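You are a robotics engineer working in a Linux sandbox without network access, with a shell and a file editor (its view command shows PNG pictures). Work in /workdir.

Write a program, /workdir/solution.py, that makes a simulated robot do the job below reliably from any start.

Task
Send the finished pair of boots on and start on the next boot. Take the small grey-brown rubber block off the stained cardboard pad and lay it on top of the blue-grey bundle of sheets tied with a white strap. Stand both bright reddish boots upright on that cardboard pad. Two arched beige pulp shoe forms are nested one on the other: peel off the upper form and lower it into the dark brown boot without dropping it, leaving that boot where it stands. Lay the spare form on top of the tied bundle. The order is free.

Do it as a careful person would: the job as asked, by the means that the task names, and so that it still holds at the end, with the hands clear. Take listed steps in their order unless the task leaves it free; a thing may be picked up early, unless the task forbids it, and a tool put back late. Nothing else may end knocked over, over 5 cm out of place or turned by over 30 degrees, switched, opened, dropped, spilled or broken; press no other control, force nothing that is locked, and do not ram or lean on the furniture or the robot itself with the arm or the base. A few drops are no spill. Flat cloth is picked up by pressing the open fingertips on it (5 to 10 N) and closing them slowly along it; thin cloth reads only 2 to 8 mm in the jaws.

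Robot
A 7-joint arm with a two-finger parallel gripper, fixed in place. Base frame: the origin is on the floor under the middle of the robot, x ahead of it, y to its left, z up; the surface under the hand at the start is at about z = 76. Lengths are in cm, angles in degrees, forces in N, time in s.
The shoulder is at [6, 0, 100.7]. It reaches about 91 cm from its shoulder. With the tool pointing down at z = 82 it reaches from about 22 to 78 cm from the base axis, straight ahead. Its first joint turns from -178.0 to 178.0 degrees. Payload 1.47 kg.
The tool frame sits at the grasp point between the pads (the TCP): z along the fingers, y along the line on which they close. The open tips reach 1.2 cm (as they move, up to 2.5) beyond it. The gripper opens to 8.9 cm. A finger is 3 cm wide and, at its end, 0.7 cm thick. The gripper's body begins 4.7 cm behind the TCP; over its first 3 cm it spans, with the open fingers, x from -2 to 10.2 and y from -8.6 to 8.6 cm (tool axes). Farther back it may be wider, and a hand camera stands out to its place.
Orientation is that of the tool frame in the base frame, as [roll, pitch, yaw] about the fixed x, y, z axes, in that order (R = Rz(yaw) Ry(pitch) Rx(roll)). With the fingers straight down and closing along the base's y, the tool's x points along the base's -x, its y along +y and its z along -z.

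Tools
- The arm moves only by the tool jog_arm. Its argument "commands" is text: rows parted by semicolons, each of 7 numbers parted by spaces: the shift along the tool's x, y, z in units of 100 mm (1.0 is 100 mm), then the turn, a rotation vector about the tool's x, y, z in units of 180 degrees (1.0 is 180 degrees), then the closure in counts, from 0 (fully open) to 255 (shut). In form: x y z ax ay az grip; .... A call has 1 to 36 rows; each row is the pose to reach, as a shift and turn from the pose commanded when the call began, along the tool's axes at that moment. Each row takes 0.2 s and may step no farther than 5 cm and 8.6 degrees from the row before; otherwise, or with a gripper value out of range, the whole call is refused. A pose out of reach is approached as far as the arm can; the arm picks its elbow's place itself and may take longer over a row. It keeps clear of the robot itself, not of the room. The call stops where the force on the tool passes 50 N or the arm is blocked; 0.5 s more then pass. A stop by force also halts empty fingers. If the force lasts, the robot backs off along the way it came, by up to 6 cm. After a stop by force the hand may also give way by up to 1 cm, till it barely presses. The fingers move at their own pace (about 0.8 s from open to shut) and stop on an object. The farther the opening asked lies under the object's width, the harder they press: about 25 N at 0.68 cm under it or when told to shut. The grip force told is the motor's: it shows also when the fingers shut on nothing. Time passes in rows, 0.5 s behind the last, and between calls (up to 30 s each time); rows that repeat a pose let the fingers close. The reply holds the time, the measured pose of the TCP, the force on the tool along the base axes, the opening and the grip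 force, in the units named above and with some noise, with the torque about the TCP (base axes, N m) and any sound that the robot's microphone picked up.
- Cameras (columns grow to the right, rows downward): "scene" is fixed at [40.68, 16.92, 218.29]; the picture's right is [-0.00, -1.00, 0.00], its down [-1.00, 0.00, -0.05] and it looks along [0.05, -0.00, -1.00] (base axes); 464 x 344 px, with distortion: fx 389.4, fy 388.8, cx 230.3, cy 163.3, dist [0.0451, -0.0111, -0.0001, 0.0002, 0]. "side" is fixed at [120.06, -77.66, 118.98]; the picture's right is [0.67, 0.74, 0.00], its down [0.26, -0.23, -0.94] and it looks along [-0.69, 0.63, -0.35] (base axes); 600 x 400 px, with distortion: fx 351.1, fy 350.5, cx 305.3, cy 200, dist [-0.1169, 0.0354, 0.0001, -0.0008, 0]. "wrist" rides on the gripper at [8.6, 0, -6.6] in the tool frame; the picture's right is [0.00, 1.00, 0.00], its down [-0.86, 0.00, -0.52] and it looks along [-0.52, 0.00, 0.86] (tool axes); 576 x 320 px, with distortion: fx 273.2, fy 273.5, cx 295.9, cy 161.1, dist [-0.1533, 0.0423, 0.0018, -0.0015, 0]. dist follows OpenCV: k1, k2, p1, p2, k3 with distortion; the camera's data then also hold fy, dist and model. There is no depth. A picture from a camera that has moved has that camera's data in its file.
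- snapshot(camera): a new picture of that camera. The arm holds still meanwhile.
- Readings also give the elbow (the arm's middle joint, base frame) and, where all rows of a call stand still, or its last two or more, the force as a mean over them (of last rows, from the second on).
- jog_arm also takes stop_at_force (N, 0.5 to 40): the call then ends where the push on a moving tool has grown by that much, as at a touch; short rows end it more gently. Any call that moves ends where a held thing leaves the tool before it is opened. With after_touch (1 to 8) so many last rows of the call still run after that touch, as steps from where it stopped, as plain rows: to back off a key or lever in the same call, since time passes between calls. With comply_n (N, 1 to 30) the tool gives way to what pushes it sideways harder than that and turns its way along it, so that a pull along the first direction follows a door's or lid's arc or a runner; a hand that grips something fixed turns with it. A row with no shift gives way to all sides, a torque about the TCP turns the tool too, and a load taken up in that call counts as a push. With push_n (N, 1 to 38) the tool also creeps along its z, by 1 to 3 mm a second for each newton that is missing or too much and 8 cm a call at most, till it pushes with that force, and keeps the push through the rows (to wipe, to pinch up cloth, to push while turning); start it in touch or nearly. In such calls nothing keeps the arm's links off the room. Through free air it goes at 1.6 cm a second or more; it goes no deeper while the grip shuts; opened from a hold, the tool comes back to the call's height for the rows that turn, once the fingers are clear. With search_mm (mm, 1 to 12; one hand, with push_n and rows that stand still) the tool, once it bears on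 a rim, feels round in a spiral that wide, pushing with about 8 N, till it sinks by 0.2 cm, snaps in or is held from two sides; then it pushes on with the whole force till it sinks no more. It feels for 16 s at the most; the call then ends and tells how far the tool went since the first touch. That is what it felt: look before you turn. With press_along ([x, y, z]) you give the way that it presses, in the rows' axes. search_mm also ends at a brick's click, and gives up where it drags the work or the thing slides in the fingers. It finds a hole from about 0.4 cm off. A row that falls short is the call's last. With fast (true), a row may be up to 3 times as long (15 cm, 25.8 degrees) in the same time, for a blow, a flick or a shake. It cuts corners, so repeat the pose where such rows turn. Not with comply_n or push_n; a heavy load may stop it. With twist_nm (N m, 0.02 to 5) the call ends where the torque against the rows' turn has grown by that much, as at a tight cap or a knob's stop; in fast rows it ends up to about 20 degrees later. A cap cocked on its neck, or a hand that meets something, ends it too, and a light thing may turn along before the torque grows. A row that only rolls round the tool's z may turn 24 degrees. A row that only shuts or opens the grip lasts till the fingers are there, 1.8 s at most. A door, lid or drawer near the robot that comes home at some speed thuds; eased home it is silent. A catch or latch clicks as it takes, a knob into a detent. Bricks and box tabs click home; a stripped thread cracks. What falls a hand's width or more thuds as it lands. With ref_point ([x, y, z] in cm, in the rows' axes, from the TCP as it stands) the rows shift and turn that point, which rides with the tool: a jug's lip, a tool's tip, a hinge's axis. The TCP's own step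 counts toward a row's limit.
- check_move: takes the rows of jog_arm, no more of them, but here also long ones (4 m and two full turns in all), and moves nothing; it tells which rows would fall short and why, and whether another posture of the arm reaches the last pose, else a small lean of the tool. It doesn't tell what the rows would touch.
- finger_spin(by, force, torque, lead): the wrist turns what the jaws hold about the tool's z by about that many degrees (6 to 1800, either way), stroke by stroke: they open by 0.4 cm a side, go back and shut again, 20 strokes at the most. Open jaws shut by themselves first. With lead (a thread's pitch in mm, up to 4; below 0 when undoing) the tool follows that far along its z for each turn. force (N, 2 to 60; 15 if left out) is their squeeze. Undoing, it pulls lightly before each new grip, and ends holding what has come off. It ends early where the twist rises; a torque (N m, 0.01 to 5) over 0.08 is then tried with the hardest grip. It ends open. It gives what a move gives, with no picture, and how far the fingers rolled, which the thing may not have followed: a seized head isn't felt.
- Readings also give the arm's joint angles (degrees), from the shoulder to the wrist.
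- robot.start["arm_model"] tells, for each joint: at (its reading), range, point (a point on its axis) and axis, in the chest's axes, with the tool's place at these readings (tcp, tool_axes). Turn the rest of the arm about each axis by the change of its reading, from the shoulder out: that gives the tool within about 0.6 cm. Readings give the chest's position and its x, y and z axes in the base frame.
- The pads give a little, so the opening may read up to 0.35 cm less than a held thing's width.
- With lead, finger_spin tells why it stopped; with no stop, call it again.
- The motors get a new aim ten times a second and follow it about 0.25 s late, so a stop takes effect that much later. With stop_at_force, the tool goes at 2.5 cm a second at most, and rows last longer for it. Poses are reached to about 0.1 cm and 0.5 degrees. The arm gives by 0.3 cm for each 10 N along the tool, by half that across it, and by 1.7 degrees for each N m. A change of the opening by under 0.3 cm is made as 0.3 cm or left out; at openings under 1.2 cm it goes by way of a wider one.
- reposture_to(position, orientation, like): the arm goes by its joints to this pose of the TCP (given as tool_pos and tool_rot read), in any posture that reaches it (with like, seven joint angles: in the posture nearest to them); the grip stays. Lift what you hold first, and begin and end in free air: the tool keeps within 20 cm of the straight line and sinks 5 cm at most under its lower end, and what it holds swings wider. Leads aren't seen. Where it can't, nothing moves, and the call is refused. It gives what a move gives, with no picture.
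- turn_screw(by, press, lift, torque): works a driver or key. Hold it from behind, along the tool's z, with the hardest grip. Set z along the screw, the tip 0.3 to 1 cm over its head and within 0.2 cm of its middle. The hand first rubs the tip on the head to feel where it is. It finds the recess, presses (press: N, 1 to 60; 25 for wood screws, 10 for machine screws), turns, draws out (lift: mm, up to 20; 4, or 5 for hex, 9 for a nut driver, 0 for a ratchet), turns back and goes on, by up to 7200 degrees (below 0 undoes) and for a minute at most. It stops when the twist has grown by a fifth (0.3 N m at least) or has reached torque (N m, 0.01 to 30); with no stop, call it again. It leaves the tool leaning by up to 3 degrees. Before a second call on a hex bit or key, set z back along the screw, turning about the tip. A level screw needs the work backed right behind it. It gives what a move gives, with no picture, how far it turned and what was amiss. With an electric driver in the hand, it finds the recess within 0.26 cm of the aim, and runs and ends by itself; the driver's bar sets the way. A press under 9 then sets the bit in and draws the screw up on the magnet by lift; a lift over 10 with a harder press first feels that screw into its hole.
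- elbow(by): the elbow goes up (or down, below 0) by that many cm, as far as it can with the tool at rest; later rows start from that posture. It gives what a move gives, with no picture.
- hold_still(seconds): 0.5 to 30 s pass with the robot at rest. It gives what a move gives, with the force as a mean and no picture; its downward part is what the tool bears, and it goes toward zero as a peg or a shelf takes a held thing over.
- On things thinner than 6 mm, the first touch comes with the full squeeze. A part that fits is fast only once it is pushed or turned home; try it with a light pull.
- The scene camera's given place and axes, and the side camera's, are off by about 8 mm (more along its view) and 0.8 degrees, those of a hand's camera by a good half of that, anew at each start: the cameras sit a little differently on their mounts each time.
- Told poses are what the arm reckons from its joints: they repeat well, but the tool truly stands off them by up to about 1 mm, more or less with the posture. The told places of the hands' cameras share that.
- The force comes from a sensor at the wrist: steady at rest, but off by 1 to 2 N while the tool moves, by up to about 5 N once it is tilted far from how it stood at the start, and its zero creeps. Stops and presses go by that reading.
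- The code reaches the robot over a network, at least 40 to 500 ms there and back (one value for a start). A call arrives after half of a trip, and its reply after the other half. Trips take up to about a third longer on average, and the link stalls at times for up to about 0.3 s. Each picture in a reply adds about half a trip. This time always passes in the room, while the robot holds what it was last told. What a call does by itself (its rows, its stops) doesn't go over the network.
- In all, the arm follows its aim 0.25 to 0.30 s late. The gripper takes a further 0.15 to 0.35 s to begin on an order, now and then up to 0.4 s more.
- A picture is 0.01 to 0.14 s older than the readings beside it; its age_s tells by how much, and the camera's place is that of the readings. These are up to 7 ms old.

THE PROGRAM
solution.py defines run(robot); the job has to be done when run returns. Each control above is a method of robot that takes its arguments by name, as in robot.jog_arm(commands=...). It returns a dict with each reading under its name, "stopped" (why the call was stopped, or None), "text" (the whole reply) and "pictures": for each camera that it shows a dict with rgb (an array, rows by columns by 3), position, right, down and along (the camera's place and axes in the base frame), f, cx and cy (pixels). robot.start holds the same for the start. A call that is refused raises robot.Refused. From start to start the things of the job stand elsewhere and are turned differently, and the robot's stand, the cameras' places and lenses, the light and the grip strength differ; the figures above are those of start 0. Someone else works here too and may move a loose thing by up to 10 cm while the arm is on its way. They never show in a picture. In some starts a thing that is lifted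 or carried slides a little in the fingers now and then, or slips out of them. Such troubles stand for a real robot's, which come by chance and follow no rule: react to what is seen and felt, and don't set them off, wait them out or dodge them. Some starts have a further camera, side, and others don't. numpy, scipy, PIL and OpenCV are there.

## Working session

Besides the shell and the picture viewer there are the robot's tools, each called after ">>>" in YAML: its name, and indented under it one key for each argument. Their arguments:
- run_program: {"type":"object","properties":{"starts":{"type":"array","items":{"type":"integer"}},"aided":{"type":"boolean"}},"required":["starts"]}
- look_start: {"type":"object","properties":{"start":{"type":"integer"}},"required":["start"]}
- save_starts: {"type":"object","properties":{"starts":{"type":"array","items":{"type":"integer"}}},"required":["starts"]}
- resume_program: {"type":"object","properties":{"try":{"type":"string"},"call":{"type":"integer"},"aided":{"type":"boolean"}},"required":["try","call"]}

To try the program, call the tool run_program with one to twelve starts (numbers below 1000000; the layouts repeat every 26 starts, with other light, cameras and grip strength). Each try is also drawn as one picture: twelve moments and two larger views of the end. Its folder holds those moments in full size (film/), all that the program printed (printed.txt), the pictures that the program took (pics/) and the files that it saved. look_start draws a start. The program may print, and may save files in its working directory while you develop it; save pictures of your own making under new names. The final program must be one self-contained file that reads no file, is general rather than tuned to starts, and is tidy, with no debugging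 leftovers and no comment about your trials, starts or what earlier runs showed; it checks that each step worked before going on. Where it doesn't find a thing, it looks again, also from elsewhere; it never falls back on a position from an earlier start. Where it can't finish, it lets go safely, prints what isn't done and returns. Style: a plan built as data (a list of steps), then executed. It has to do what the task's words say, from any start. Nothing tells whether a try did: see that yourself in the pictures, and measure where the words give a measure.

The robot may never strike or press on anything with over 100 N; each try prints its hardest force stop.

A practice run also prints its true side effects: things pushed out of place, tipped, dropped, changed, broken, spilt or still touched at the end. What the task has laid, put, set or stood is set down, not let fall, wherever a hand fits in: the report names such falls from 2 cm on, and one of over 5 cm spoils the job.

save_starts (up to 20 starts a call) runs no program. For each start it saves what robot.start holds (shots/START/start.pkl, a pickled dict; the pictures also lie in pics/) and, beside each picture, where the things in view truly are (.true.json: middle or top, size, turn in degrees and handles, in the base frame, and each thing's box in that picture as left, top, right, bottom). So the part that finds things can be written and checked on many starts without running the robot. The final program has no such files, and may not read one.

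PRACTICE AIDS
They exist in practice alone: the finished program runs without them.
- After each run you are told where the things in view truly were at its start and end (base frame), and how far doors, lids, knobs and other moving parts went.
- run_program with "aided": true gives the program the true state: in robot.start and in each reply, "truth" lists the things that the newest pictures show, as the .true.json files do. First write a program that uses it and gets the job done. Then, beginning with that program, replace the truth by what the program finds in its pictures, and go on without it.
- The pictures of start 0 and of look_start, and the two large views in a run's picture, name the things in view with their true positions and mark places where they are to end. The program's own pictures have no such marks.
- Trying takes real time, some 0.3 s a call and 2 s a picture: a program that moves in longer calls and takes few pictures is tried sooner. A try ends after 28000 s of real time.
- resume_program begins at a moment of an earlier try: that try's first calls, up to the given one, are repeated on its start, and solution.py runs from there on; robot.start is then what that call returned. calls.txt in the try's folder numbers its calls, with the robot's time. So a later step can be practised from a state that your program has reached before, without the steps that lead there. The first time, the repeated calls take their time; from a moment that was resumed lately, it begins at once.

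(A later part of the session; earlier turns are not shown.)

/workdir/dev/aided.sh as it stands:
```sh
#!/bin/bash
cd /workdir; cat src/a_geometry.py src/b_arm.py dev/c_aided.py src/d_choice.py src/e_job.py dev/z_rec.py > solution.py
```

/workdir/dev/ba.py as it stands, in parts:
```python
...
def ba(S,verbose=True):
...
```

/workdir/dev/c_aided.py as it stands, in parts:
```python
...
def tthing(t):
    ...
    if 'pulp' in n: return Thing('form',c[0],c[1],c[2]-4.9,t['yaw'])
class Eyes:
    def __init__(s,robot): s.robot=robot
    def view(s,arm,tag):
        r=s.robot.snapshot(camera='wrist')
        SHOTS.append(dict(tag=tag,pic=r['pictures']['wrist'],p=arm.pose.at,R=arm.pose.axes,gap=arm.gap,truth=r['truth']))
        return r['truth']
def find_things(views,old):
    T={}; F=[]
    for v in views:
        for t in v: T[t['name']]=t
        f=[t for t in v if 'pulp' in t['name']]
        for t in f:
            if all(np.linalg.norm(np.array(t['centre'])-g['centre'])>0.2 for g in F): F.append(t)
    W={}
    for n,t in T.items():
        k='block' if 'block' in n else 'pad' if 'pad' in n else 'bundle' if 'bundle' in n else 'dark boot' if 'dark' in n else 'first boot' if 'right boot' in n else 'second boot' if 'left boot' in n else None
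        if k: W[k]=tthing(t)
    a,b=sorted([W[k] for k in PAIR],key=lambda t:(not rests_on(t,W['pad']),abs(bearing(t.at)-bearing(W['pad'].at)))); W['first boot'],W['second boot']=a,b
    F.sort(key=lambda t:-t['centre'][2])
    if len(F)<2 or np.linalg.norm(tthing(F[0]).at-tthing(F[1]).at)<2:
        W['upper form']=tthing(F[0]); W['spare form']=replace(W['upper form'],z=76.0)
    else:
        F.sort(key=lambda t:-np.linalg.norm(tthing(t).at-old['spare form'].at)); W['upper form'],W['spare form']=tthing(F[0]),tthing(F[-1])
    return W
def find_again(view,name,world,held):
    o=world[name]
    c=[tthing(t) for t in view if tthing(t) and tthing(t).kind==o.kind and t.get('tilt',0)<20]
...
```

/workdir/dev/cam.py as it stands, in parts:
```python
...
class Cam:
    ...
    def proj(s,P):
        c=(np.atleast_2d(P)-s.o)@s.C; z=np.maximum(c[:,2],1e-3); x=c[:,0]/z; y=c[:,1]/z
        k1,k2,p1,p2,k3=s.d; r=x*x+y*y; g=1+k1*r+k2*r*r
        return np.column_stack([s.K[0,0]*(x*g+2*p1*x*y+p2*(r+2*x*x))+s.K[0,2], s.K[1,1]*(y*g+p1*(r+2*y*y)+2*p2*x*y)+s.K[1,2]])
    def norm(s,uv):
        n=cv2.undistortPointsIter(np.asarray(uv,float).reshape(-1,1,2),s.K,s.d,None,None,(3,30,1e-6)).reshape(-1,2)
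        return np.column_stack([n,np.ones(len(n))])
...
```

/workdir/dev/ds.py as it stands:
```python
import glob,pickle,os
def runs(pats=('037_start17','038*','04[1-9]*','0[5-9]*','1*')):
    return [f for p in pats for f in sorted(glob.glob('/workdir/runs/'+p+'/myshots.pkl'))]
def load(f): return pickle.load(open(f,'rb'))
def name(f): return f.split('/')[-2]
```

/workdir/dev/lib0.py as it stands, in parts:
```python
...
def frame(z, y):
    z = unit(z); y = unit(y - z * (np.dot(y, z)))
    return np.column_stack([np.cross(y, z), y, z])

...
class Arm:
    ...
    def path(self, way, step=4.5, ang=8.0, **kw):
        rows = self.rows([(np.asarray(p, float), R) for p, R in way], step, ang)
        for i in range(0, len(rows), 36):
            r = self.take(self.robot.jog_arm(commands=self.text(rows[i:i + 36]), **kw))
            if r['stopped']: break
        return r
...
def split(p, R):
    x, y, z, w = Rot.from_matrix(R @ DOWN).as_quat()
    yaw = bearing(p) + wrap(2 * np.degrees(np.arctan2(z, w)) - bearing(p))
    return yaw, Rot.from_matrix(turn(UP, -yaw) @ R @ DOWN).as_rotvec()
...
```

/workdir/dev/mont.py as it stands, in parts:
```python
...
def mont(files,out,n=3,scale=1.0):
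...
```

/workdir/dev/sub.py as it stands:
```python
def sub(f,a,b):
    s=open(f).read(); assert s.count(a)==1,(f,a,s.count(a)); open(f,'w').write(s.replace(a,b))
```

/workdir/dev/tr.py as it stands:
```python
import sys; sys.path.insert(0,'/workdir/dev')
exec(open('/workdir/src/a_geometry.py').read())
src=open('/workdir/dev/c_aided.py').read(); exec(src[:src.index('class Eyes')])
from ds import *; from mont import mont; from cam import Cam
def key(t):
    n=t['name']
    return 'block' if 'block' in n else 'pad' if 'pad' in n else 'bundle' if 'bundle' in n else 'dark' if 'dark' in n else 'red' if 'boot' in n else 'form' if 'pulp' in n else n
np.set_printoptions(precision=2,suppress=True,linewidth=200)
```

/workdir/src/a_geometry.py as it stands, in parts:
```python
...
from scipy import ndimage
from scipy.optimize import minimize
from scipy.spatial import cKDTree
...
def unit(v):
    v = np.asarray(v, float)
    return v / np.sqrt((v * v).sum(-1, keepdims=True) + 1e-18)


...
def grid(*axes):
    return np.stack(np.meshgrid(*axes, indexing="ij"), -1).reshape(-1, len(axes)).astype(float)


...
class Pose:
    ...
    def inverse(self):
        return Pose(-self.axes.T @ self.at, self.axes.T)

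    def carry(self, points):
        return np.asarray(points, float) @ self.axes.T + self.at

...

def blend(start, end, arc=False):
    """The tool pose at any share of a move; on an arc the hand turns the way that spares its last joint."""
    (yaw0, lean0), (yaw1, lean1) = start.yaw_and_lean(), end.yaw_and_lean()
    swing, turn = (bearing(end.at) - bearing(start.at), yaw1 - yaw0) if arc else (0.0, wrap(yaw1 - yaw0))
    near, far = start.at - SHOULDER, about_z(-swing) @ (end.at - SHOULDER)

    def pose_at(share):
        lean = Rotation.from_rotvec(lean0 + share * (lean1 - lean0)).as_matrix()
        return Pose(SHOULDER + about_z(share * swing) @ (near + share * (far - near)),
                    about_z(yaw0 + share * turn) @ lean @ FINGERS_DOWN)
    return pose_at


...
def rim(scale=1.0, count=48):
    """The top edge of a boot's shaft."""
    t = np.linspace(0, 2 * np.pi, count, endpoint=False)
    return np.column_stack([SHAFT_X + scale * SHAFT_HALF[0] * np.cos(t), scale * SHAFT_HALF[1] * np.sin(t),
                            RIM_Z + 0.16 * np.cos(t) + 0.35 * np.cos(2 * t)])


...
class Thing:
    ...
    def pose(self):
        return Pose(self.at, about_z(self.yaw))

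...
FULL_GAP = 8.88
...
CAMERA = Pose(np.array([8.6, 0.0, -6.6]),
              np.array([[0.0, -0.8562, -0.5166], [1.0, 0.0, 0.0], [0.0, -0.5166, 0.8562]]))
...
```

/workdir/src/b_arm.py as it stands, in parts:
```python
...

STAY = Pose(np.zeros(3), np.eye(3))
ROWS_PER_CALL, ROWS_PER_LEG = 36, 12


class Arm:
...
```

```bash
cd /workdir/dev && python - <<'E'
exec(open('/workdir/dev/tr.py').read())
ims=[]
for f in [runs()[i] for i in (1,14)]:
    S=load(f); m=np.max([s['pic']['rgb'] for s in S[:5]],0)
    g=(255*(m/255.)**0.6).astype(np.uint8)
    ims+= [g[190:320,90:230],g[190:320,360:500]]
mont(ims,'m.png',4,2.7)
E
cat > ba_all.py <<'E'
exec(open('/workdir/dev/tr.py').read())
from ba import ba
import os
C=pickle.load(open('/workdir/data/corr.pkl','rb')) if os.path.exists('/workdir/data/corr.pkl') else {}
for f in runs():
    if name(f) in C: continue
    S=[s for s in load(f) if s['gap']>8.7]
    print(name(f),end=' '); C[name(f)]=ba(S)
pickle.dump(C,open('/workdir/data/corr.pkl','wb'))
E
time python ba_all.py
```

```text
037_start17 9994 2071 46.653095459897116 46.647899802815445 [-0.12 -0.42 -0.49  0.32 -0.16 -0.18] [0.01 0.02 0.04 0.02 0.01 0.02]
038_start1 2827 655 47.18331260682558 46.57474299478387 [ 0.21  0.45  0.01 -0.13 -0.04 -0.61] [0.03 0.04 0.05 0.03 0.01 0.03]
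038_start2 3485 889 46.45204861764348 46.06902524425144 [-0.12 -0.14  0.53 -0.36  0.3   0.68] [0.02 0.04 0.04 0.03 0.01 0.02]
038_start3 32454 8904 28.44749464810468 28.402855069182316 [ 0.1  -0.36 -0.39  0.34 -0.36  0.25] [0.01 0.01 0.03 0.01 0.   0.01]
038_start4 2997 446 55.341545201787994 55.1431761718194 [ 0.09 -0.24 -0.65 -0.09  0.43  0.39] [0.04 0.05 0.07 0.04 0.01 0.04]
038_start5 3390 861 36.44862207846657 36.45744991758333 [ 0.02 -0.12 -0.43  0.2   0.24 -0.17] [0.02 0.03 0.06 0.02 0.01 0.01]
038_start6 4850 728 54.15074501435869 53.860598677686426 [ 0.26 -0.16  0.15  0.46 -0.08 -0.04] [0.03 0.03 0.07 0.02 0.01 0.02]
041_start114 3112 545 51.9744643159953 51.943436937157045 [-0.02 -0.22  0.04  0.    0.16 -0.03] [0.02 0.03 0.04 0.03 0.01 0.02]
041_start141 2425 491 48.17968931784165 48.33420669012019 [ 0.11 -0.5  -0.61  0.11  0.29  0.61] [0.04 0.05 0.07 0.03 0.01 0.03]
041_start29 3018 847 33.65282614069975 33.75029519418189 [ 0.19 -0.   -0.67 -0.14 -0.06  0.3 ] [0.02 0.03 0.06 0.03 0.01 0.02]
041_start33 2641 386 59.15887741024975 58.88551682738016 [-0.55  0.08  1.45  0.06 -0.05 -0.35] [0.03 0.06 0.05 0.04 0.01 0.03]
041_start60 3034 658 47.03276679962691 47.421382269215535 [ 0.12 -0.68 -0.52 -0.38 -0.19  0.12] [0.04 0.05 0.06 0.03 0.01 0.03]
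041_start87 2433 501 49.43544728061183 49.16279837283298 [-0.04  0.04 -0.9   0.31  0.32  0.16] [0.03 0.06 0.07 0.03 0.01 0.02]
042_start260019 3139 453 59.24232337990365 59.26568896869622 [ 0.35  0.17 -0.54 -0.22 -0.01  0.07] [0.03 0.03 0.06 0.03 0.01 0.03]
042_start26015 2724 705 41.298526677040684 41.675215057410156 [ 0.13  0.26 -0.11 -0.01  0.33  0.15] [0.03 0.04 0.09 0.03 0.01 0.03]
042_start2612 2665 474 51.36472755717472 51.17496787141204 [ 0.17  0.32  0.5   0.05 -0.06 -0.27] [0.02 0.05 0.07 0.04 0.01 0.02]
042_start52016 2692 676 38.53045654213424 38.471247231638884 [ 0.15  0.4   0.63  0.44  0.05 -0.31] [0.02 0.02 0.08 0.02 0.01 0.02]
042_start5213 2344 364 50.556285312242075 50.61908429375511 [ 0.23  0.3  -0.52 -0.02 -0.12  0.25] [0.02 0.04 0.06 0.03 0.01 0.02]
042_start78018 2265 413 48.873325306654934 49.11531792027771 [ 0.42 -0.25 -0.13 -0.03  0.14  0.5 ] [0.03 0.07 0.08 0.04 0.01 0.02]
042_start7814 2749 676 43.56388110873541 43.44903401180476 [ 0.09  0.02 -0.04  0.05 -0.06  0.37] [0.02 0.03 0.04 0.03 0.01 0.02]
real	0m42.026s
user	1m6.794s
sys	0m4.972s
```

View /workdir/dev/m.png

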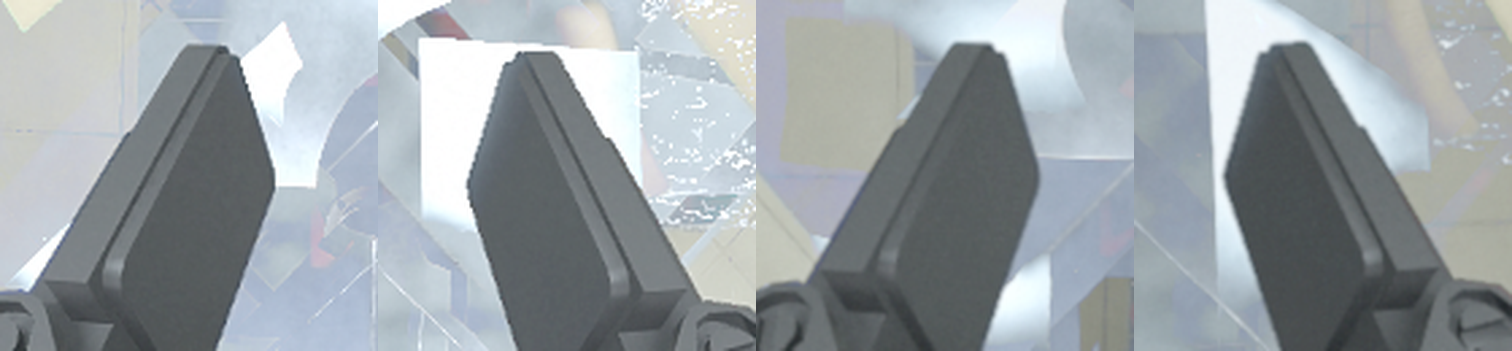

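```bash
cd /workdir/dev && python - <<'E'
exec(open('/workdir/dev/tr.py').read())
C=pickle.load(open('/workdir/data/corr.pkl','rb'))
ims=[];strips=[]
for f in [runs()[i] for i in (1,6,11,19)]:
    S=load(f)
    for tag,k in (('survey','dark'),('first boot','red'),('dark boot','dark')):
        best=None
        for s in S[:25]:
            if s['tag']!=tag: continue
            c=Cam(s['pic'],C[name(f)])
            for t in s['truth']:
                if key(t)==k:
                    uv=c.proj(tthing(t).pose.carry(rim(1,200))); d=np.linalg.norm(uv.mean(0)-[290,150])
                    if best is None or d<best[0]: best=(d,c,uv)
            if tag!='survey': break
        d,c,uv=best; m=uv.mean(0); r=np.abs(uv-m).max()*1.25
        M=np.array([[120/r,0,120-m[0]*120/r],[0,120/r,120-m[1]*120/r]])
        g=(255*(c.rgb/255.)**0.6).astype(np.uint8)
        im=cv2.warpAffine(g,M,(240,240),flags=cv2.INTER_CUBIC)
        t=unit(np.roll(uv,-1,0)-np.roll(uv,1,0)); n=np.c_[t[:,1],-t[:,0]]; n*=np.sign((n*(uv-m)).sum(1))[:,None]
        Q=(uv[:,None]+n[:,None]*np.linspace(-10,10,121)[None,:,None]).astype(np.float32)
        st=cv2.resize(cv2.remap(g,Q[...,0],Q[...,1],cv2.INTER_LINEAR),(121,240)); st[::6,60]=(0,255,0)
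        ims.append(np.hstack([im,st]))
mont(ims,'m.png',3,1.2)
E
```

```text
Traceback (most recent call last):
  File "<stdin>", line 16, in <module>
TypeError: cannot unpack non-iterable NoneType object
```

View /workdir/dev/m.png

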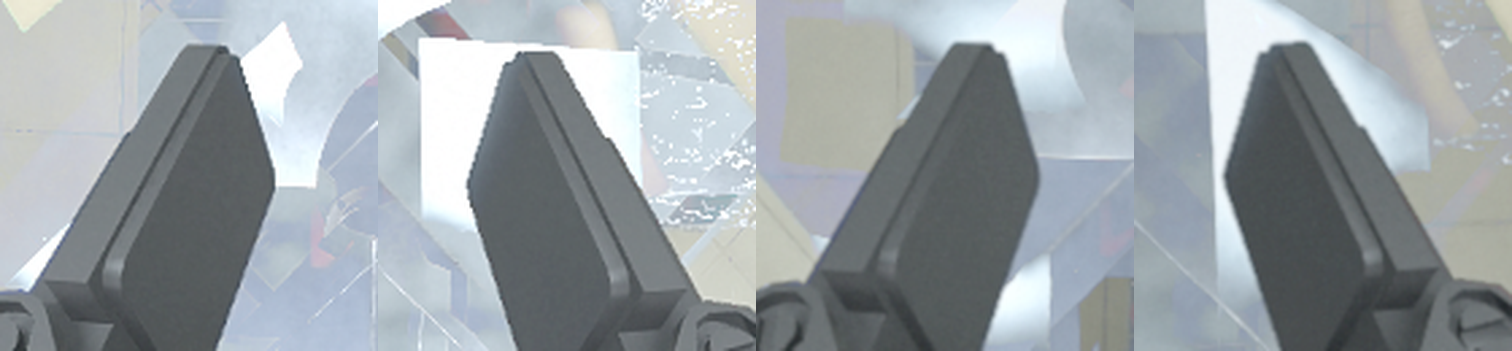

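```bash
cd /workdir/dev && python - <<'E'
exec(open('/workdir/dev/tr.py').read())
C=pickle.load(open('/workdir/data/corr.pkl','rb'))
ims=[];strips=[]
for f in [runs()[i] for i in (1,6,11,19)]:
    S=load(f)
    for tag,k in (('survey','dark'),('first boot','red'),('dark boot','dark')):
        best=None
        for s in (S[:5] if tag=='survey' else S):
            if s['tag']!=tag: continue
            c=Cam(s['pic'],C[name(f)])
            for t in s['truth']:
                if key(t)==k:
                    uv=c.proj(tthing(t).pose.carry(rim(1,200))); d=np.linalg.norm(uv.mean(0)-[290,150])
                    if best is None or d<best[0]: best=(d,c,uv)
            if tag!='survey': break
        d,c,uv=best; m=uv.mean(0); r=np.abs(uv-m).max()*1.25
        M=np.array([[120/r,0,120-m[0]*120/r],[0,120/r,120-m[1]*120/r]])
        g=(255*(c.rgb/255.)**0.6).astype(np.uint8)
        im=cv2.warpAffine(g,M,(240,240),flags=cv2.INTER_CUBIC)
        t=unit(np.roll(uv,-1,0)-np.roll(uv,1,0)); n=np.c_[t[:,1],-t[:,0]]; n*=np.sign((n*(uv-m)).sum(1))[:,None]
        Q=(uv[:,None]+n[:,None]*np.linspace(-10,10,121)[None,:,None]).astype(np.float32)
        st=cv2.resize(cv2.remap(g,Q[...,0],Q[...,1],cv2.INTER_LINEAR),(121,240)); st[::6,60]=(0,255,0)
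        ims.append(np.hstack([im,st]))
mont(ims,'m.png',3,1.2)
E
```

```text
(no output)
```

View /workdir/dev/m.png

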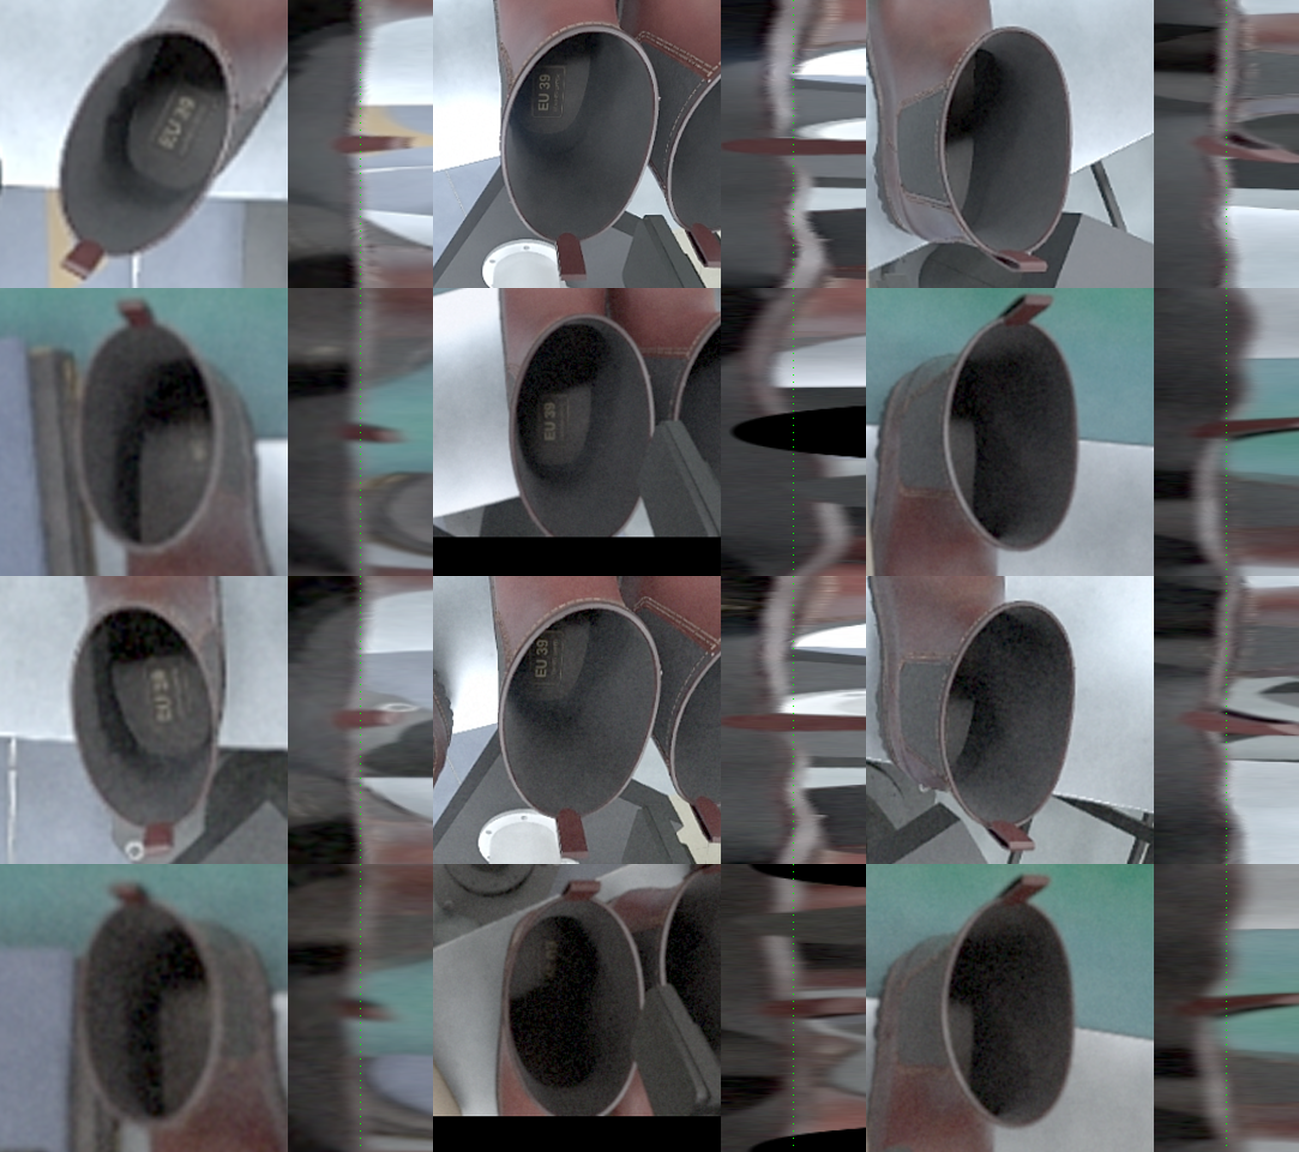

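```bash
cd /workdir && cat > src/c_sight.py <<'E'


# ---------------------------------------------------------------- pictures

FINGER_TINT, USUAL_BRIGHTNESS = np.array([0.955, 1.0, 1.012]), 112.0


def ramp(values, zero, one):
    return np.clip((values - zero) / (one - zero), 0, 1).astype(np.float32)


def colours_of(rgb):
    """How much each pixel of a balanced picture looks like each of the colours that matter."""
    red, green, blue = np.moveaxis(np.log(cv2.GaussianBlur(rgb, (0, 0), 0.7) + 8), 2, 0)
    warmth, coolness = red - green, blue - green

    def like(its_warmth, its_coolness, within):
        return ramp(np.hypot(warmth - its_warmth, coolness - its_coolness), within, 0.4 * within)

    def brighter(channel, zero, one):
        return ramp(channel, np.log(zero + 8), np.log(one + 8))

    return {"black": brighter(red, 72, 30),
            "dusky": brighter(green, 105, 55),
            "white": brighter(red, 110, 160),
            "red": ramp(warmth, 0.05, 0.14) * ramp(coolness, -0.17, -0.09) * brighter(red, 25, 45),
            "blue": like(-0.13, 0.21, 0.09),
            "grey": like(0.04, -0.04, 0.1) * brighter(green, 165, 135) * brighter(green, 25, 45),
            "beige": ramp(warmth - coolness, 0.0, 0.13) * ramp(abs(warmth - 0.05), 0.13, 0.07) * brighter(green, 35, 65)}


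def finger(gap, side):
    """The corners of one finger in the tool frame."""
    tip = 2.5 - 1.3 * (gap / FULL_GAP) ** 2.4
    corners = [(1.5, 0.7, -0.35), (1.2, 0.7, 0.0), (1.5, 0.1, -0.35), (1.15, 0.0, 0.0), (1.4, 0.0, -0.4),
               (1.5, 0.8, -5.0), (1.4, 0.0, -5.0)]
    return np.array([(edge * x, side * (gap / 2 + y), tip + z) for x, y, z in corners for edge in (-1, 1)])


def nudge(amounts):
    """A shift and a turn, given as six numbers."""
    return Pose(np.array(amounts[:3]), Rotation.from_rotvec(amounts[3:], degrees=True).as_matrix())


@dataclass(frozen=True, eq=False)
class View:
    """A picture of the hand's camera, with the pixels in which nothing is known to be in the way."""
    picture: dict
    pose: Pose
    rgb: np.ndarray
    colours: dict
    clear: np.ndarray

    def pixels(self, points):
        x, y, depth = np.moveaxis(self.pose.inverse().carry(points), -1, 0)
        x, y = x / depth.clip(1.0), y / depth.clip(1.0)
        k1, k2, p1, p2, k3 = self.picture["dist"]
        r2 = (x * x + y * y).clip(max=2.4)
        bend = 1 + r2 * (k1 + r2 * (k2 + r2 * k3)) + 2 * p1 * y + 2 * p2 * x
        return np.stack([self.picture["cx"] + self.picture["f"] * (x * bend + p2 * r2),
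                         self.picture["cy"] + self.picture["fy"] * (y * bend + p1 * r2)], -1).astype(np.float32)

    def cover(self, parts, grown=0):
        """The pixels that convex parts cover."""
        mask = np.zeros_like(self.clear)
        for part in parts:
            hull = cv2.convexHull(self.pixels(part).clip(-4000, 4000))
            cv2.fillConvexPoly(mask, (16 * hull).astype(np.int32), 1.0, shift=4)
        return cv2.dilate(mask, None, iterations=grown) if grown else mask

    def past(self, parts):
        return replace(self, clear=self.clear * (1 - self.cover(parts, 4)))

    def outline(self, parts, pose):
        """Points along the visible outline of a body, in its own frame, and the outward directions."""
        points, normals = [], []
        for part in parts:
            pixels = self.pixels(pose.carry(part))
            corners = cv2.convexHull(pixels, returnPoints=False)[:, 0]
            corners = np.r_[corners, corners[0]]
            sides = np.diff(pixels[corners], axis=0)
            lengths = np.r_[0, np.cumsum(np.linalg.norm(sides, axis=1))]
            side, share = np.divmod(np.interp(np.arange(0, min(lengths[-1], 3000), 4.0), lengths, range(len(corners))), 1)
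            side, share = side.astype(int), share[:, None]
            points.append((1 - share) * part[corners[side]] + share * part[corners[side + 1]])
            normals.append(unit(sides[side, ::-1] * [1, -1]))
        points, normals = np.vstack(points), np.vstack(normals)
        pixels = self.pixels(pose.carry(points))
        shown = sample(self.clear, pixels) > 0.99
        if len(parts) > 1:
            shown &= sample(self.cover(map(pose.carry, parts)), pixels + 2.5 * normals) < 0.5
        return points[shown], normals[shown]

    def edges(self, colour, pixels, normals, reach):
        """How far out from each pixel the colour ends most sharply; nan where it does not."""
        steps = np.arange(-reach - 1.5, reach + 1.6, 0.25)
        across = pixels[:, None] + steps[:, None] * normals[:, None]
        profile, clear = sample(self.colours[colour], across), sample(self.clear, across) > 0.99
        drops = (profile[:, :-12] - profile[:, 12:]) * clear[:, :-12] * clear[:, 12:]
        best = np.argmax(ndimage.gaussian_filter1d(drops, 3.0) * (1 - 0.3 * np.abs(steps[6:-6]) / reach), 1)
        return np.where(drops[range(len(best)), best] > 0.2, steps[6:-6][best], np.nan)


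def sample(image, pixels):
    return ndimage.map_coordinates(image, [pixels[..., 1], pixels[..., 0]], order=1)


def align(views, parts, colour, pose, leeway, reaches):
    """Move a body until its outline lies on the edges of its colour.

    The leeway tells how far it is likely to be off along and about its own axes.
    Returns the pose, and the share of the visible outline that is then borne out.
    """
    amounts = np.zeros(6)

    def misses(amounts):
        moved = pose @ nudge(amounts * leeway)
        return np.concatenate([((view.pixels(moved.carry(points)) - targets) * normals).sum(1)
                               for view, points, normals, targets in matches])

    for reach in reaches:
        matches, moved = [], pose @ nudge(amounts * leeway)
        for view in views:
            points, normals = view.outline(parts, moved)
            pixels = view.pixels(moved.carry(points))
            matches.append((view, points, normals, pixels + view.edges(colour, pixels, normals, reach)[:, None] * normals))
        amounts = least_squares(lambda amounts: np.r_[np.nan_to_num(misses(amounts)), amounts], amounts,
                                loss="cauchy", f_scale=reach / 4, ftol=1e-3).x
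    final = misses(amounts)
    return pose @ nudge(amounts * leeway), (np.abs(final) < 2.0).sum() / (len(final) + 4)
E
sed -i 's/from scipy.optimize import minimize/from scipy.optimize import least_squares/' src/a_geometry.py
cat >> dev/tr.py <<'E'
exec(open('/workdir/src/c_sight.py').read())
CORR=pickle.load(open('/workdir/data/corr.pkl','rb'))
def picpose(p): return Pose(np.array(p['position'],float),Rotation.from_matrix(np.column_stack([p['right'],p['down'],p['along']])).as_matrix())
def gains_of(S):
    rg=np.array([s['pic']['rgb'] for s in S[:5]],np.float32)
    fin=np.concatenate([rg[:,250:280,150:165],rg[:,250:280,420:435]],1).reshape(-1,3).mean(0)
    return (FINGER_TINT/fin*fin[1]*USUAL_BRIGHTNESS/np.median(rg[...,1])).astype(np.float32)
def mkview(s,gains,corr=np.zeros(6)):
    rgb=s['pic']['rgb']*gains; clear=np.zeros(rgb.shape[:2],np.float32); clear[2:-2,4:-4]=1
    return View(s['pic'],picpose(s['pic'])@nudge(corr),rgb,colours_of(rgb),clear)
E
cd dev && python - <<'E'
exec(open('/workdir/dev/tr.py').read())
D=[]
for f in runs():
    S=load(f); g=gains_of(S); s=S[0]
    m=np.max([s['pic']['rgb'] for s in S[:5]],0)
    v=mkview(dict(pic={**s['pic'],'rgb':m}),g); rel=Pose(s['p'],s['R']).inverse()@v.pose
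    v=replace(v,pose=CAMERA)
    parts=[CAMERA.inverse().carry(finger(s['gap'],side)) for side in (-1,1)]
    p,q=align([v],parts,'dusky',CAMERA,np.array([.5,.5,.8,.1,.1,.5]),(24,16,8,4,3))
    c=p.inverse()@CAMERA; c=np.r_[c.at,Rotation.from_matrix(c.axes).as_rotvec(degrees=True)]
    b=CORR[name(f)]
    e=[(nudge(c).carry([0,0,d])-nudge(b).carry([0,0,d])) for d in (11,25)]
    print(name(f)[9:].ljust(7),g,s['gap'],(rel.at-CAMERA.at),'%.2f'%q,c,'ba',b,*e); D.append(np.r_[e[0],e[1],c[5]-b[5]])
print(np.mean(D,0),np.std(D,0))
E
```

```text
17      [1.01 1.02 1.02] 8.89 [0.11 0.03 0.07] 0.68 [-0.12 -0.56 -0.1  -0.   -0.    0.  ] ba [-0.12 -0.42 -0.49  0.32 -0.16 -0.18] [ 0.04 -0.08  0.39] [ 0.08 -0.    0.39]
1       [0.87 0.83 0.8 ] 8.89 [ 0.09 -0.06  0.04] 0.79 [ 0.16  0.34  0.09  0.    0.03 -0.15] ba [ 0.21  0.44  0.01 -0.13 -0.04 -0.61] [-0.04 -0.13  0.08] [-0.02 -0.16  0.08]
2       [0.94 0.99 1.05] 8.88 [ 0.04 -0.05 -0.03] 0.35 [-0.01  0.05  0.05 -0.    0.    0.01] ba [-0.12 -0.14  0.53 -0.36  0.31  0.68] [ 0.05  0.12 -0.48] [-0.02  0.03 -0.48]
3       [1.12 1.06 1.02] 8.88 [-0.04  0.02 -0.01] 0.50 [ 0.02 -0.   -0.85 -0.    0.   -0.  ] ba [ 0.1  -0.36 -0.39  0.34 -0.36  0.25] [-0.02  0.42 -0.45] [ 0.07  0.5  -0.45]
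4       [0.98 0.91 0.87] 8.88 [-0.04  0.02 -0.06] 0.44 [ 0.11 -0.21 -0.17 -0.01 -0.   -0.18] ba [ 0.09 -0.24 -0.65 -0.09  0.43  0.39] [-0.07  0.01  0.49] [-0.17 -0.01  0.49]
5       [0.98 1.   1.05] 8.88 [ 0.1  -0.07  0.03] 0.52 [ 0.05 -0.03 -0.06  0.    0.    0.01] ba [ 0.02 -0.12 -0.43  0.2   0.24 -0.17] [-0.01  0.13  0.37] [-0.07  0.18  0.37]
6       [1.08 1.08 1.05] 8.88 [-0.05 -0.01 -0.02] 0.50 [ 0.12 -0.03 -0.02 -0.   -0.    0.02] ba [ 0.26 -0.16  0.15  0.46 -0.08 -0.04] [-0.12  0.22 -0.17] [-0.1   0.33 -0.17]
114     [0.85 0.87 0.89] 8.88 [ 0.07 -0.09  0.03] 0.94 [-0.02 -0.23  0.05  0.    0.   -0.  ] ba [-0.02 -0.22  0.04  0.    0.16 -0.03] [-0.03 -0.01  0.01] [-0.06 -0.01  0.01]
141     [1.   0.97 0.96] 8.89 [-0.05  0.05 -0.09] 0.61 [ 0.04 -0.46 -0.81  0.01 -0.    0.03] ba [ 0.11 -0.5  -0.61  0.11  0.29  0.61] [-0.12  0.05 -0.2 ] [-0.19  0.08 -0.2 ]
29      [1.14 1.15 1.15] 8.88 [ 0.06 -0.06  0.02] 0.24 [-0.02 -0.09 -0.05 -0.   -0.   -0.  ] ba [ 0.19 -0.   -0.67 -0.14 -0.05  0.3 ] [-0.2  -0.12  0.62] [-0.18 -0.15  0.62]
33      [0.93 0.92 0.91] 8.87 [ 0.07 -0.06 -0.01] 0.14 [ 0.    0.01  0.02  0.    0.   -0.  ] ba [-0.55  0.08  1.44  0.06 -0.05 -0.35] [ 0.57 -0.06 -1.43] [ 0.58 -0.04 -1.43]
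60      [0.88 0.87 0.85] 8.89 [-0.03 -0.1   0.02] 0.82 [ 0.01 -0.55 -0.53 -0.   -0.    0.  ] ba [ 0.12 -0.68 -0.52 -0.38 -0.19  0.12] [-0.07  0.06 -0.  ] [-0.03 -0.04 -0.  ]
87      [0.92 0.91 0.91] 8.89 [ 0.03 -0.08  0.01] 0.63 [-0.07 -0.36 -0.32  0.   -0.   -0.08] ba [-0.04  0.04 -0.9   0.31  0.32  0.16] [-0.09 -0.33  0.58] [-0.16 -0.26  0.58]
260019  [1.   0.96 0.91] 8.89 [-0.05 -0.04 -0.05] 0.32 [ 0.11  0.48 -0.13 -0.    0.    0.07] ba [ 0.35  0.17 -0.54 -0.22 -0.01  0.07] [-0.24  0.27  0.41] [-0.23  0.22  0.41]
26015   [1.12 1.06 1.04] 8.87 [ 0.08  0.04 -0.  ] 0.84 [ 0.05  0.36 -0.   -0.   -0.    0.  ] ba [ 0.13  0.26 -0.11 -0.01  0.33  0.16] [-0.14  0.1   0.1 ] [-0.22  0.1   0.1 ]
2612    [1.02 0.99 0.96] 8.88 [0.04 0.06 0.08] 0.87 [ 0.21  0.03  0.86  0.    0.   -0.  ] ba [ 0.17  0.32  0.5   0.05 -0.06 -0.27] [ 0.06 -0.29  0.36] [ 0.07 -0.27  0.36]
52016   [0.94 0.94 0.96] 8.88 [-0.07  0.01 -0.08] 0.15 [ 0.  0. -0.  0.  0.  0.] ba [ 0.15  0.4   0.63  0.44  0.05 -0.31] [-0.16 -0.32 -0.63] [-0.18 -0.21 -0.63]
5213    [0.9  0.94 0.99] 8.89 [-0.03 -0.04 -0.02] 0.32 [-0.  0.  0.  0.  0.  0.] ba [ 0.23  0.3  -0.52 -0.02 -0.12  0.25] [-0.21 -0.31  0.52] [-0.18 -0.31  0.52]
78018   [1.02 0.98 0.94] 8.88 [ 0.06 -0.06  0.02] 0.58 [ 0.37 -0.15 -0.16  0.    0.    0.  ] ba [ 0.42 -0.25 -0.13 -0.03  0.14  0.5 ] [-0.09  0.09 -0.03] [-0.12  0.08 -0.03]
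7814    [1.15 1.22 1.27] 8.89 [-0.01  0.04 -0.04] 0.80 [-0.  0. -0.  0.  0.  0.] ba [ 0.09  0.02 -0.04  0.05 -0.06  0.37] [-0.08 -0.01  0.04] [-0.06  0.    0.04]
[-0.05 -0.01  0.03 -0.06  0.    0.03 -0.11] [0.16 0.2  0.49 0.18 0.2  0.49 0.33]
```

```bash
cd /workdir && python - <<'E'
import sys; sys.path.insert(0,'/workdir/dev')
from sub import sub
sub('src/c_sight.py','''        amounts = least_squares(lambda amounts: np.r_[np.nan_to_num(misses(amounts)), amounts], amounts,
                                loss="cauchy", f_scale=reach / 4, ftol=1e-3).x
''','''        off = np.nan_to_num(misses(amounts))
        slopes = np.array([(np.nan_to_num(misses(amounts + 0.01 * axis)) - off) / 0.01 for axis in np.eye(6)])
        step = np.zeros(6)
        for tolerance in reach / np.array([1, 2, 4, 4]):
            weighted = slopes / (1 + ((off + step @ slopes) / tolerance) ** 2)
            step = -np.linalg.solve(weighted @ slopes.T + reach * np.eye(6), weighted @ off + reach * amounts)
        amounts = amounts + step
''')
sub('src/a_geometry.py','from scipy.optimize import least_squares\n','')
E
cd dev && cat > fin.py <<'E'
exec(open('/workdir/dev/tr.py').read())
D=[];ims=[]
acc=0
for f in runs():
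    if name(f) not in CORR: continue
    S=load(f); g=gains_of(S); s=S[0]
    m=np.max([s['pic']['rgb'] for s in S[:5]],0)
    v=mkview(dict(pic={**s['pic'],'rgb':m}),g)
    v=replace(v,pose=CAMERA)
    parts=[CAMERA.inverse().carry(finger(FULL_GAP,side)) for side in (-1,1)]
    p,q=align([v],parts,'dusky',CAMERA,np.array([.3,.3,.6,.1,.1,.4]),(24,16,8,4,3))
    c=p.inverse()@CAMERA; c=np.r_[c.at,Rotation.from_matrix(c.axes).as_rotvec(degrees=True)]
    b=CORR[name(f)]
    e=[(nudge(c).carry([0,0,d])-nudge(b).carry([0,0,d])) for d in (11,25)]
    if '-v' in sys.argv: print(name(f)[9:].ljust(7),'%.2f'%q,c,'ba',b,*e)
    D.append(np.r_[e[0],e[1],c[5]-b[5],q])
    if len(ims)<3:
        im=cv2.resize(np.clip(v.rgb*1.6,0,255).astype(np.uint8),None,fx=4,fy=4); pts,_=v.outline(parts,p)
        for u in v.pixels(p.carry(pts)): cv2.circle(im,tuple((u*4+1.5).astype(int)),2,(255,0,0),-1)
        ims.append(im[760:,1420:1960])
print(np.mean(D,0),np.std(D,0),np.min(D,0)[-1]); mont(ims,'m.png',3,.8)
E
python fin.py -v
```

```text
17      0.75 [-0.18 -0.55 -0.04  0.02 -0.02 -0.19] ba [-0.12 -0.42 -0.49  0.32 -0.16 -0.18] [-0.03 -0.08  0.45] [ 0.01 -0.    0.45]
1       0.86 [ 0.14  0.31  0.18  0.01 -0.   -0.3 ] ba [ 0.21  0.44  0.01 -0.13 -0.04 -0.61] [-0.06 -0.16  0.17] [-0.05 -0.2   0.17]
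2       0.92 [-0.07 -0.1   0.6   0.01  0.    0.3 ] ba [-0.12 -0.14  0.53 -0.36  0.31  0.68] [-0.01 -0.03  0.08] [-0.08 -0.12  0.08]
3       0.84 [ 0.04 -0.43 -0.09  0.02  0.    0.11] ba [ 0.1  -0.36 -0.39  0.34 -0.36  0.25] [ 0.   -0.01  0.31] [0.09 0.07 0.31]
4       0.82 [ 0.1  -0.37 -0.42  0.02  0.02  0.27] ba [ 0.09 -0.24 -0.65 -0.09  0.43  0.39] [-0.08 -0.15  0.23] [-0.18 -0.18  0.23]
5       0.88 [ 0.04 -0.15 -0.21  0.02  0.   -0.03] ba [ 0.02 -0.12 -0.43  0.2   0.24 -0.17] [-0.02  0.    0.22] [-0.08  0.05  0.22]
6       0.91 [ 0.11 -0.31  0.6   0.02  0.01  0.05] ba [ 0.26 -0.16  0.15  0.46 -0.08 -0.04] [-0.13 -0.06  0.45] [-0.11  0.04  0.45]
114     0.91 [-0.03 -0.27  0.14  0.02 -0.01 -0.1 ] ba [-0.02 -0.22  0.04  0.    0.16 -0.03] [-0.04 -0.05  0.1 ] [-0.08 -0.06  0.1 ]
141     0.85 [ 0.11 -0.6  -0.51  0.02  0.02  0.26] ba [ 0.11 -0.5  -0.61  0.11  0.29  0.61] [-0.05 -0.08  0.11] [-0.12 -0.06  0.11]
29      0.86 [ 0.06  0.06 -0.68  0.01  0.01  0.17] ba [ 0.19 -0.   -0.67 -0.14 -0.05  0.3 ] [-0.11  0.03 -0.01] [-0.1  -0.01 -0.01]
33      0.89 [-0.56  0.09  1.54  0.01 -0.05 -0.48] ba [-0.55  0.08  1.44  0.06 -0.05 -0.35] [-0.01  0.02  0.1 ] [-0.    0.04  0.1 ]
60      0.85 [ 0.01 -0.55 -0.36  0.02 -0.01 -0.09] ba [ 0.12 -0.68 -0.52 -0.38 -0.19  0.12] [-0.08  0.05  0.16] [-0.03 -0.04  0.16]
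87      0.83 [-0.   -0.16 -0.68  0.02  0.01  0.12] ba [-0.04  0.04 -0.9   0.31  0.32  0.16] [-0.02 -0.14  0.23] [-0.09 -0.06  0.23]
260019  0.87 [ 0.4   0.09 -0.07  0.01  0.03  0.25] ba [ 0.35  0.17 -0.54 -0.22 -0.01  0.07] [ 0.06 -0.12  0.47] [ 0.07 -0.18  0.47]
26015   0.85 [ 0.08  0.34  0.02 -0.    0.01 -0.03] ba [ 0.13  0.26 -0.11 -0.01  0.33  0.16] [-0.12  0.08  0.13] [-0.2   0.08  0.13]
2612    0.91 [ 0.21  0.14  0.75  0.01  0.01 -0.02] ba [ 0.17  0.32  0.5   0.05 -0.06 -0.27] [ 0.05 -0.18  0.25] [ 0.07 -0.17  0.25]
52016   0.91 [ 0.2   0.06  0.99  0.01  0.01 -0.12] ba [ 0.15  0.4   0.63  0.44  0.05 -0.31] [ 0.04 -0.26  0.36] [ 0.03 -0.15  0.36]
5213    0.85 [ 0.16  0.12 -0.42  0.01  0.01  0.12] ba [ 0.23  0.3  -0.52 -0.02 -0.12  0.25] [-0.05 -0.19  0.1 ] [-0.02 -0.2   0.1 ]
78018   0.89 [ 0.42 -0.34  0.14  0.02  0.03  0.24] ba [ 0.42 -0.25 -0.13 -0.03  0.14  0.5 ] [-0.02 -0.1   0.27] [-0.05 -0.11  0.27]
7814    0.88 [ 0.03 -0.    0.14  0.01  0.    0.19] ba [ 0.09  0.02 -0.04  0.05 -0.06  0.37] [-0.05 -0.02  0.18] [-0.03 -0.01  0.18]
[-0.04 -0.07  0.22 -0.05 -0.06  0.22 -0.06  0.86] [0.05 0.09 0.13 0.08 0.09 0.13 0.19 0.04] 0.7457627118644068
```

View /workdir/dev/m.png

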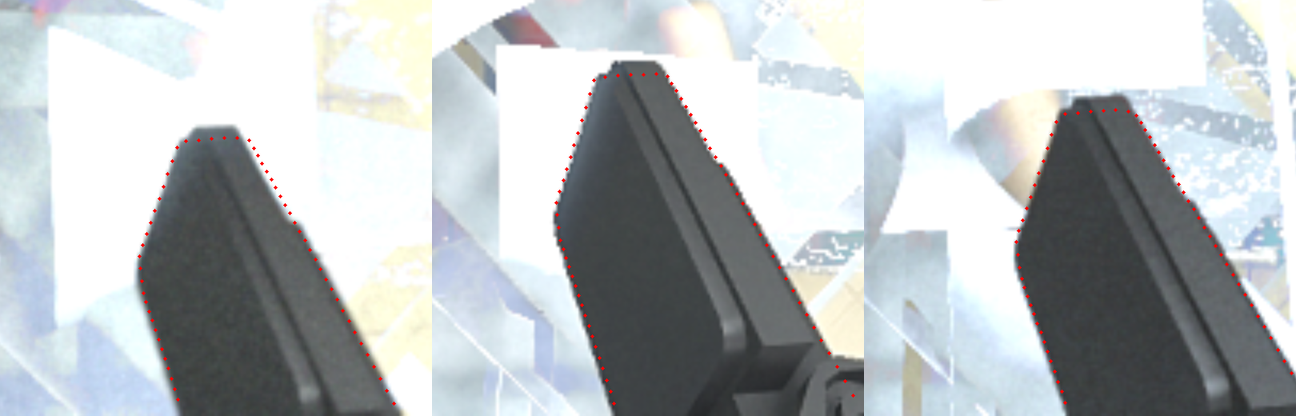

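```bash
cd /workdir/dev && cat > shape.py <<'E'
exec(open('/workdir/dev/tr.py').read())
def shape_fit(obs,make,p0,sig,colour,leeway,reaches=(8,6,4,3,3),pre=(8,4)):
    """obs: [(view,pose)]; make(p)->parts. per-obs pose freedom is marginalised (leeway)."""
    p=np.array(p0,float); sig=np.array(sig,float)*np.ones(len(p)); am=[np.zeros(6) for _ in obs]
    for it,reach in enumerate(reaches):
        H=np.eye(len(p))*30; g=30*(p-p0)/sig; R=[]
        parts=make(p); V=np.vstack(parts)
        dV=[(np.vstack(make(p+0.01*sig*a))-V)/0.01 for a in np.eye(len(p))]
        ext=np.hstack([V]+dV); cuts=np.cumsum([len(q) for q in parts])[:-1]; eparts=np.split(ext,cuts)
        for k,(v,pose0) in enumerate(obs):
            class P3:
                def __init__(s,p): s.p=p
                def carry(s,x): return s.p.carry(x[:,:3])
            pose=pose0@nudge(am[k]*leeway)
            pts,n=v.outline(eparts,P3(pose))
            if len(pts)<10: continue
            px=v.pixels(pose.carry(pts[:,:3])); e=v.edges(colour,px,n,reach); ok=np.isfinite(e)
            pts,n,px,e=pts[ok],n[ok],px[ok],e[ok]
            J=np.array([((v.pixels(pose.carry(pts[:,:3]+0.05*pts[:,3+3*i:6+3*i]))-px)*n).sum(1)/0.05 for i in range(len(p))])
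            K=np.array([((v.pixels((pose0@nudge((am[k]+0.1*a)*leeway)).carry(pts[:,:3]))-px)*n).sum(1)/0.1 for a in np.eye(6)])
            w=1/(1+(e*3/reach)**2); r=-e
            A=(K*w)@K.T+3*np.eye(6); B=(K*w)@J.T; b=(K*w)@r+3*am[k]
            H+=(J*w)@J.T-B.T@np.linalg.solve(A,B); g+=(J*w)@r-B.T@np.linalg.solve(A,b)
            am[k]=am[k]-np.linalg.solve(A,b); R+=list(e)
        if it>0: p=p-sig*np.linalg.solve(H,g)
        print(reach,len(R),'med|e| %.2f'%np.median(np.abs(R)),'rms %.2f'%np.sqrt(np.mean(np.clip(R,-2,2)**2)),'pose',np.mean(am,0)*leeway,np.std(am,0)*leeway)
    return p
E
python - <<'E'
exec(open('/workdir/dev/shape.py').read())
obs=[]
for f in runs():
    S=load(f); g=gains_of(S); s=S[0]
    m=np.max([s['pic']['rgb'] for s in S[:5]],0)
    v=replace(mkview(dict(pic={**s['pic'],'rgb':m}),g),pose=CAMERA@nudge(CORR[name(f)]))
    obs.append((v,Pose(np.zeros(3),np.eye(3))))
def make(p):
    c=p.reshape(-1,3)
    return [np.array([(e*x,s*(4.44+y),1.2+z) for x,y,z in c for e in(-1,1)]) for s in(-1,1)]
p0=np.array([(1.4,0.65,0),(1.4,0.2,0),(1.3,0,-.1),(1.5,.8,-5),(1.4,0,-5)]).ravel()
print(shape_fit(obs,make,p0,[.1]*9+[.1,.1,.001]*2,'dusky',np.array([.08,.08,.1,.1,.1,.1]),(8,8,6,4,3,3,3)).reshape(-1,3))
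E
```

```text
8 2545 med|e| 2.00 rms 1.61 pose [ 0.06  0.02 -0.16 -0.02 -0.03  0.01] [0.05 0.03 0.09 0.04 0.02 0.01]
8 2547 med|e| 1.25 rms 1.36 pose [ 0.08  0.03 -0.19 -0.01 -0.03  0.01] [0.07 0.04 0.11 0.04 0.02 0.01]
6 2531 med|e| 1.25 rms 1.31 pose [ 0.    0.03 -0.12 -0.01 -0.01  0.01] [0.07 0.05 0.11 0.03 0.02 0.01]
4 2507 med|e| 0.50 rms 0.79 pose [-0.02  0.03 -0.1  -0.    0.    0.  ] [0.07 0.05 0.12 0.02 0.01 0.01]
3 2501 med|e| 0.25 rms 0.59 pose [-0.03  0.03 -0.1  -0.    0.    0.  ] [0.07 0.05 0.11 0.02 0.01 0.01]
3 2501 med|e| 0.25 rms 0.55 pose [-0.03  0.03 -0.1  -0.    0.    0.  ] [0.07 0.05 0.11 0.02 0.01 0.01]
3 2501 med|e| 0.25 rms 0.56 pose [-0.03  0.03 -0.1  -0.    0.    0.  ] [0.07 0.05 0.11 0.02 0.01 0.01]
[[ 1.42  0.74 -0.06]
 [ 1.36  0.23 -0.05]
 [ 1.33 -0.02 -0.2 ]
 [ 1.54  0.88 -5.  ]
 [ 1.42 -0.04 -5.  ]]
```

```bash
cd /workdir && python - <<'E'
import sys; sys.path.insert(0,'/workdir/dev')
from sub import sub
sub('src/c_sight.py','''    corners = [(1.5, 0.7, -0.35), (1.2, 0.7, 0.0), (1.5, 0.1, -0.35), (1.15, 0.0, 0.0), (1.4, 0.0, -0.4),
               (1.5, 0.8, -5.0), (1.4, 0.0, -5.0)]
''','''    corners = [(1.42, 0.74, -0.16), (1.36, 0.23, -0.15), (1.33, -0.02, -0.3), (1.54, 0.88, -5), (1.42, -0.04, -5)]
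''')
sub('src/c_sight.py','''def nudge(amounts):''','''def knuckle(gap, side):
    return grid([-1.9, 1.9], side * (gap / 2 + np.array([0.0, 3.6])), [-0.4 - gap / 6, -6.0])


def nudge(amounts):''')
open('src/c_sight.py','a').write('''

class Eyes:
    """The hand's camera, with its colours and its seat on the hand found from the look of the open fingers."""

    def __init__(self, pictures):
        stack = np.array([picture["rgb"] for picture in pictures], np.float32)
        self.gains, self.seat = USUAL_BRIGHTNESS / np.median(stack[..., 1]), STAY
        view = self.bare_view({**pictures[0], "rgb": stack.max(0)})
        fingers = [CAMERA.inverse().carry(finger(FULL_GAP, side)) for side in (-1, 1)]
        seen, _ = align([view], fingers, "dusky", view.pose, np.array([0.3, 0.3, 0.6, 0.1, 0.1, 0.5]), (30, 16, 8, 4, 3))
        self.seat = seen.inverse() @ view.pose
        tint = stack[:, cv2.erode(view.cover(map(seen.carry, fingers)), None, iterations=5) > 0].mean((0, 1))
        self.gains = self.gains * FINGER_TINT * tint[1] / tint

    def bare_view(self, picture):
        axes = Rotation.from_matrix(np.column_stack([picture[way] for way in ("right", "down", "along")])).as_matrix()
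        rgb = (picture["rgb"] * self.gains).astype(np.float32)
        clear = np.pad(np.ones(np.subtract(rgb.shape[:2], 6), np.float32), 3)
        return View(picture, Pose(np.array(picture["position"], float), axes) @ self.seat, rgb, colours_of(rgb), clear)

    def view(self, picture, gap):
        view = self.bare_view(picture)
        hand = view.pose @ (CAMERA @ self.seat).inverse()
        return view.past([hand.carry(part(gap, side)) for part in (finger, knuckle) for side in (-1, 1)])
''')
sub('src/b_arm.py','STAY = Pose(np.zeros(3), np.eye(3))\n','')
sub('src/a_geometry.py','''def blend(start''','''STAY = Pose(np.zeros(3), np.eye(3))


def blend(start''')
E
cd dev; python fin.py; python - <<'E'
exec(open('/workdir/dev/tr.py').read())
ims=[]
f=runs()[14]; S=load(f); E=Eyes([s['pic'] for s in S[:5]]); print(E.gains)
for s in [S[i] for i in (1,2,5,9,10,18,20)]:
    v=E.view(s['pic'],s['gap']); c=v.colours
    a=np.clip(v.rgb,0,255); a[...,0]=np.where(v.clear>0,a[...,0],a[...,0]*.5+100)
    ims+=[a.astype(np.uint8),(255*np.dstack([c['red'],c['beige'],c['blue']])).astype(np.uint8),(255*np.dstack([c['black'],c['grey'],c['white']])).astype(np.uint8)]
mont(ims,'m.png',3,.75)
E
```

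```text
[-0.04 -0.02  0.   -0.05 -0.01  0.   -0.05  0.94] [0.05 0.08 0.12 0.07 0.09 0.12 0.14 0.02] 0.8936170212765957
[1.12 1.06 1.04]
```

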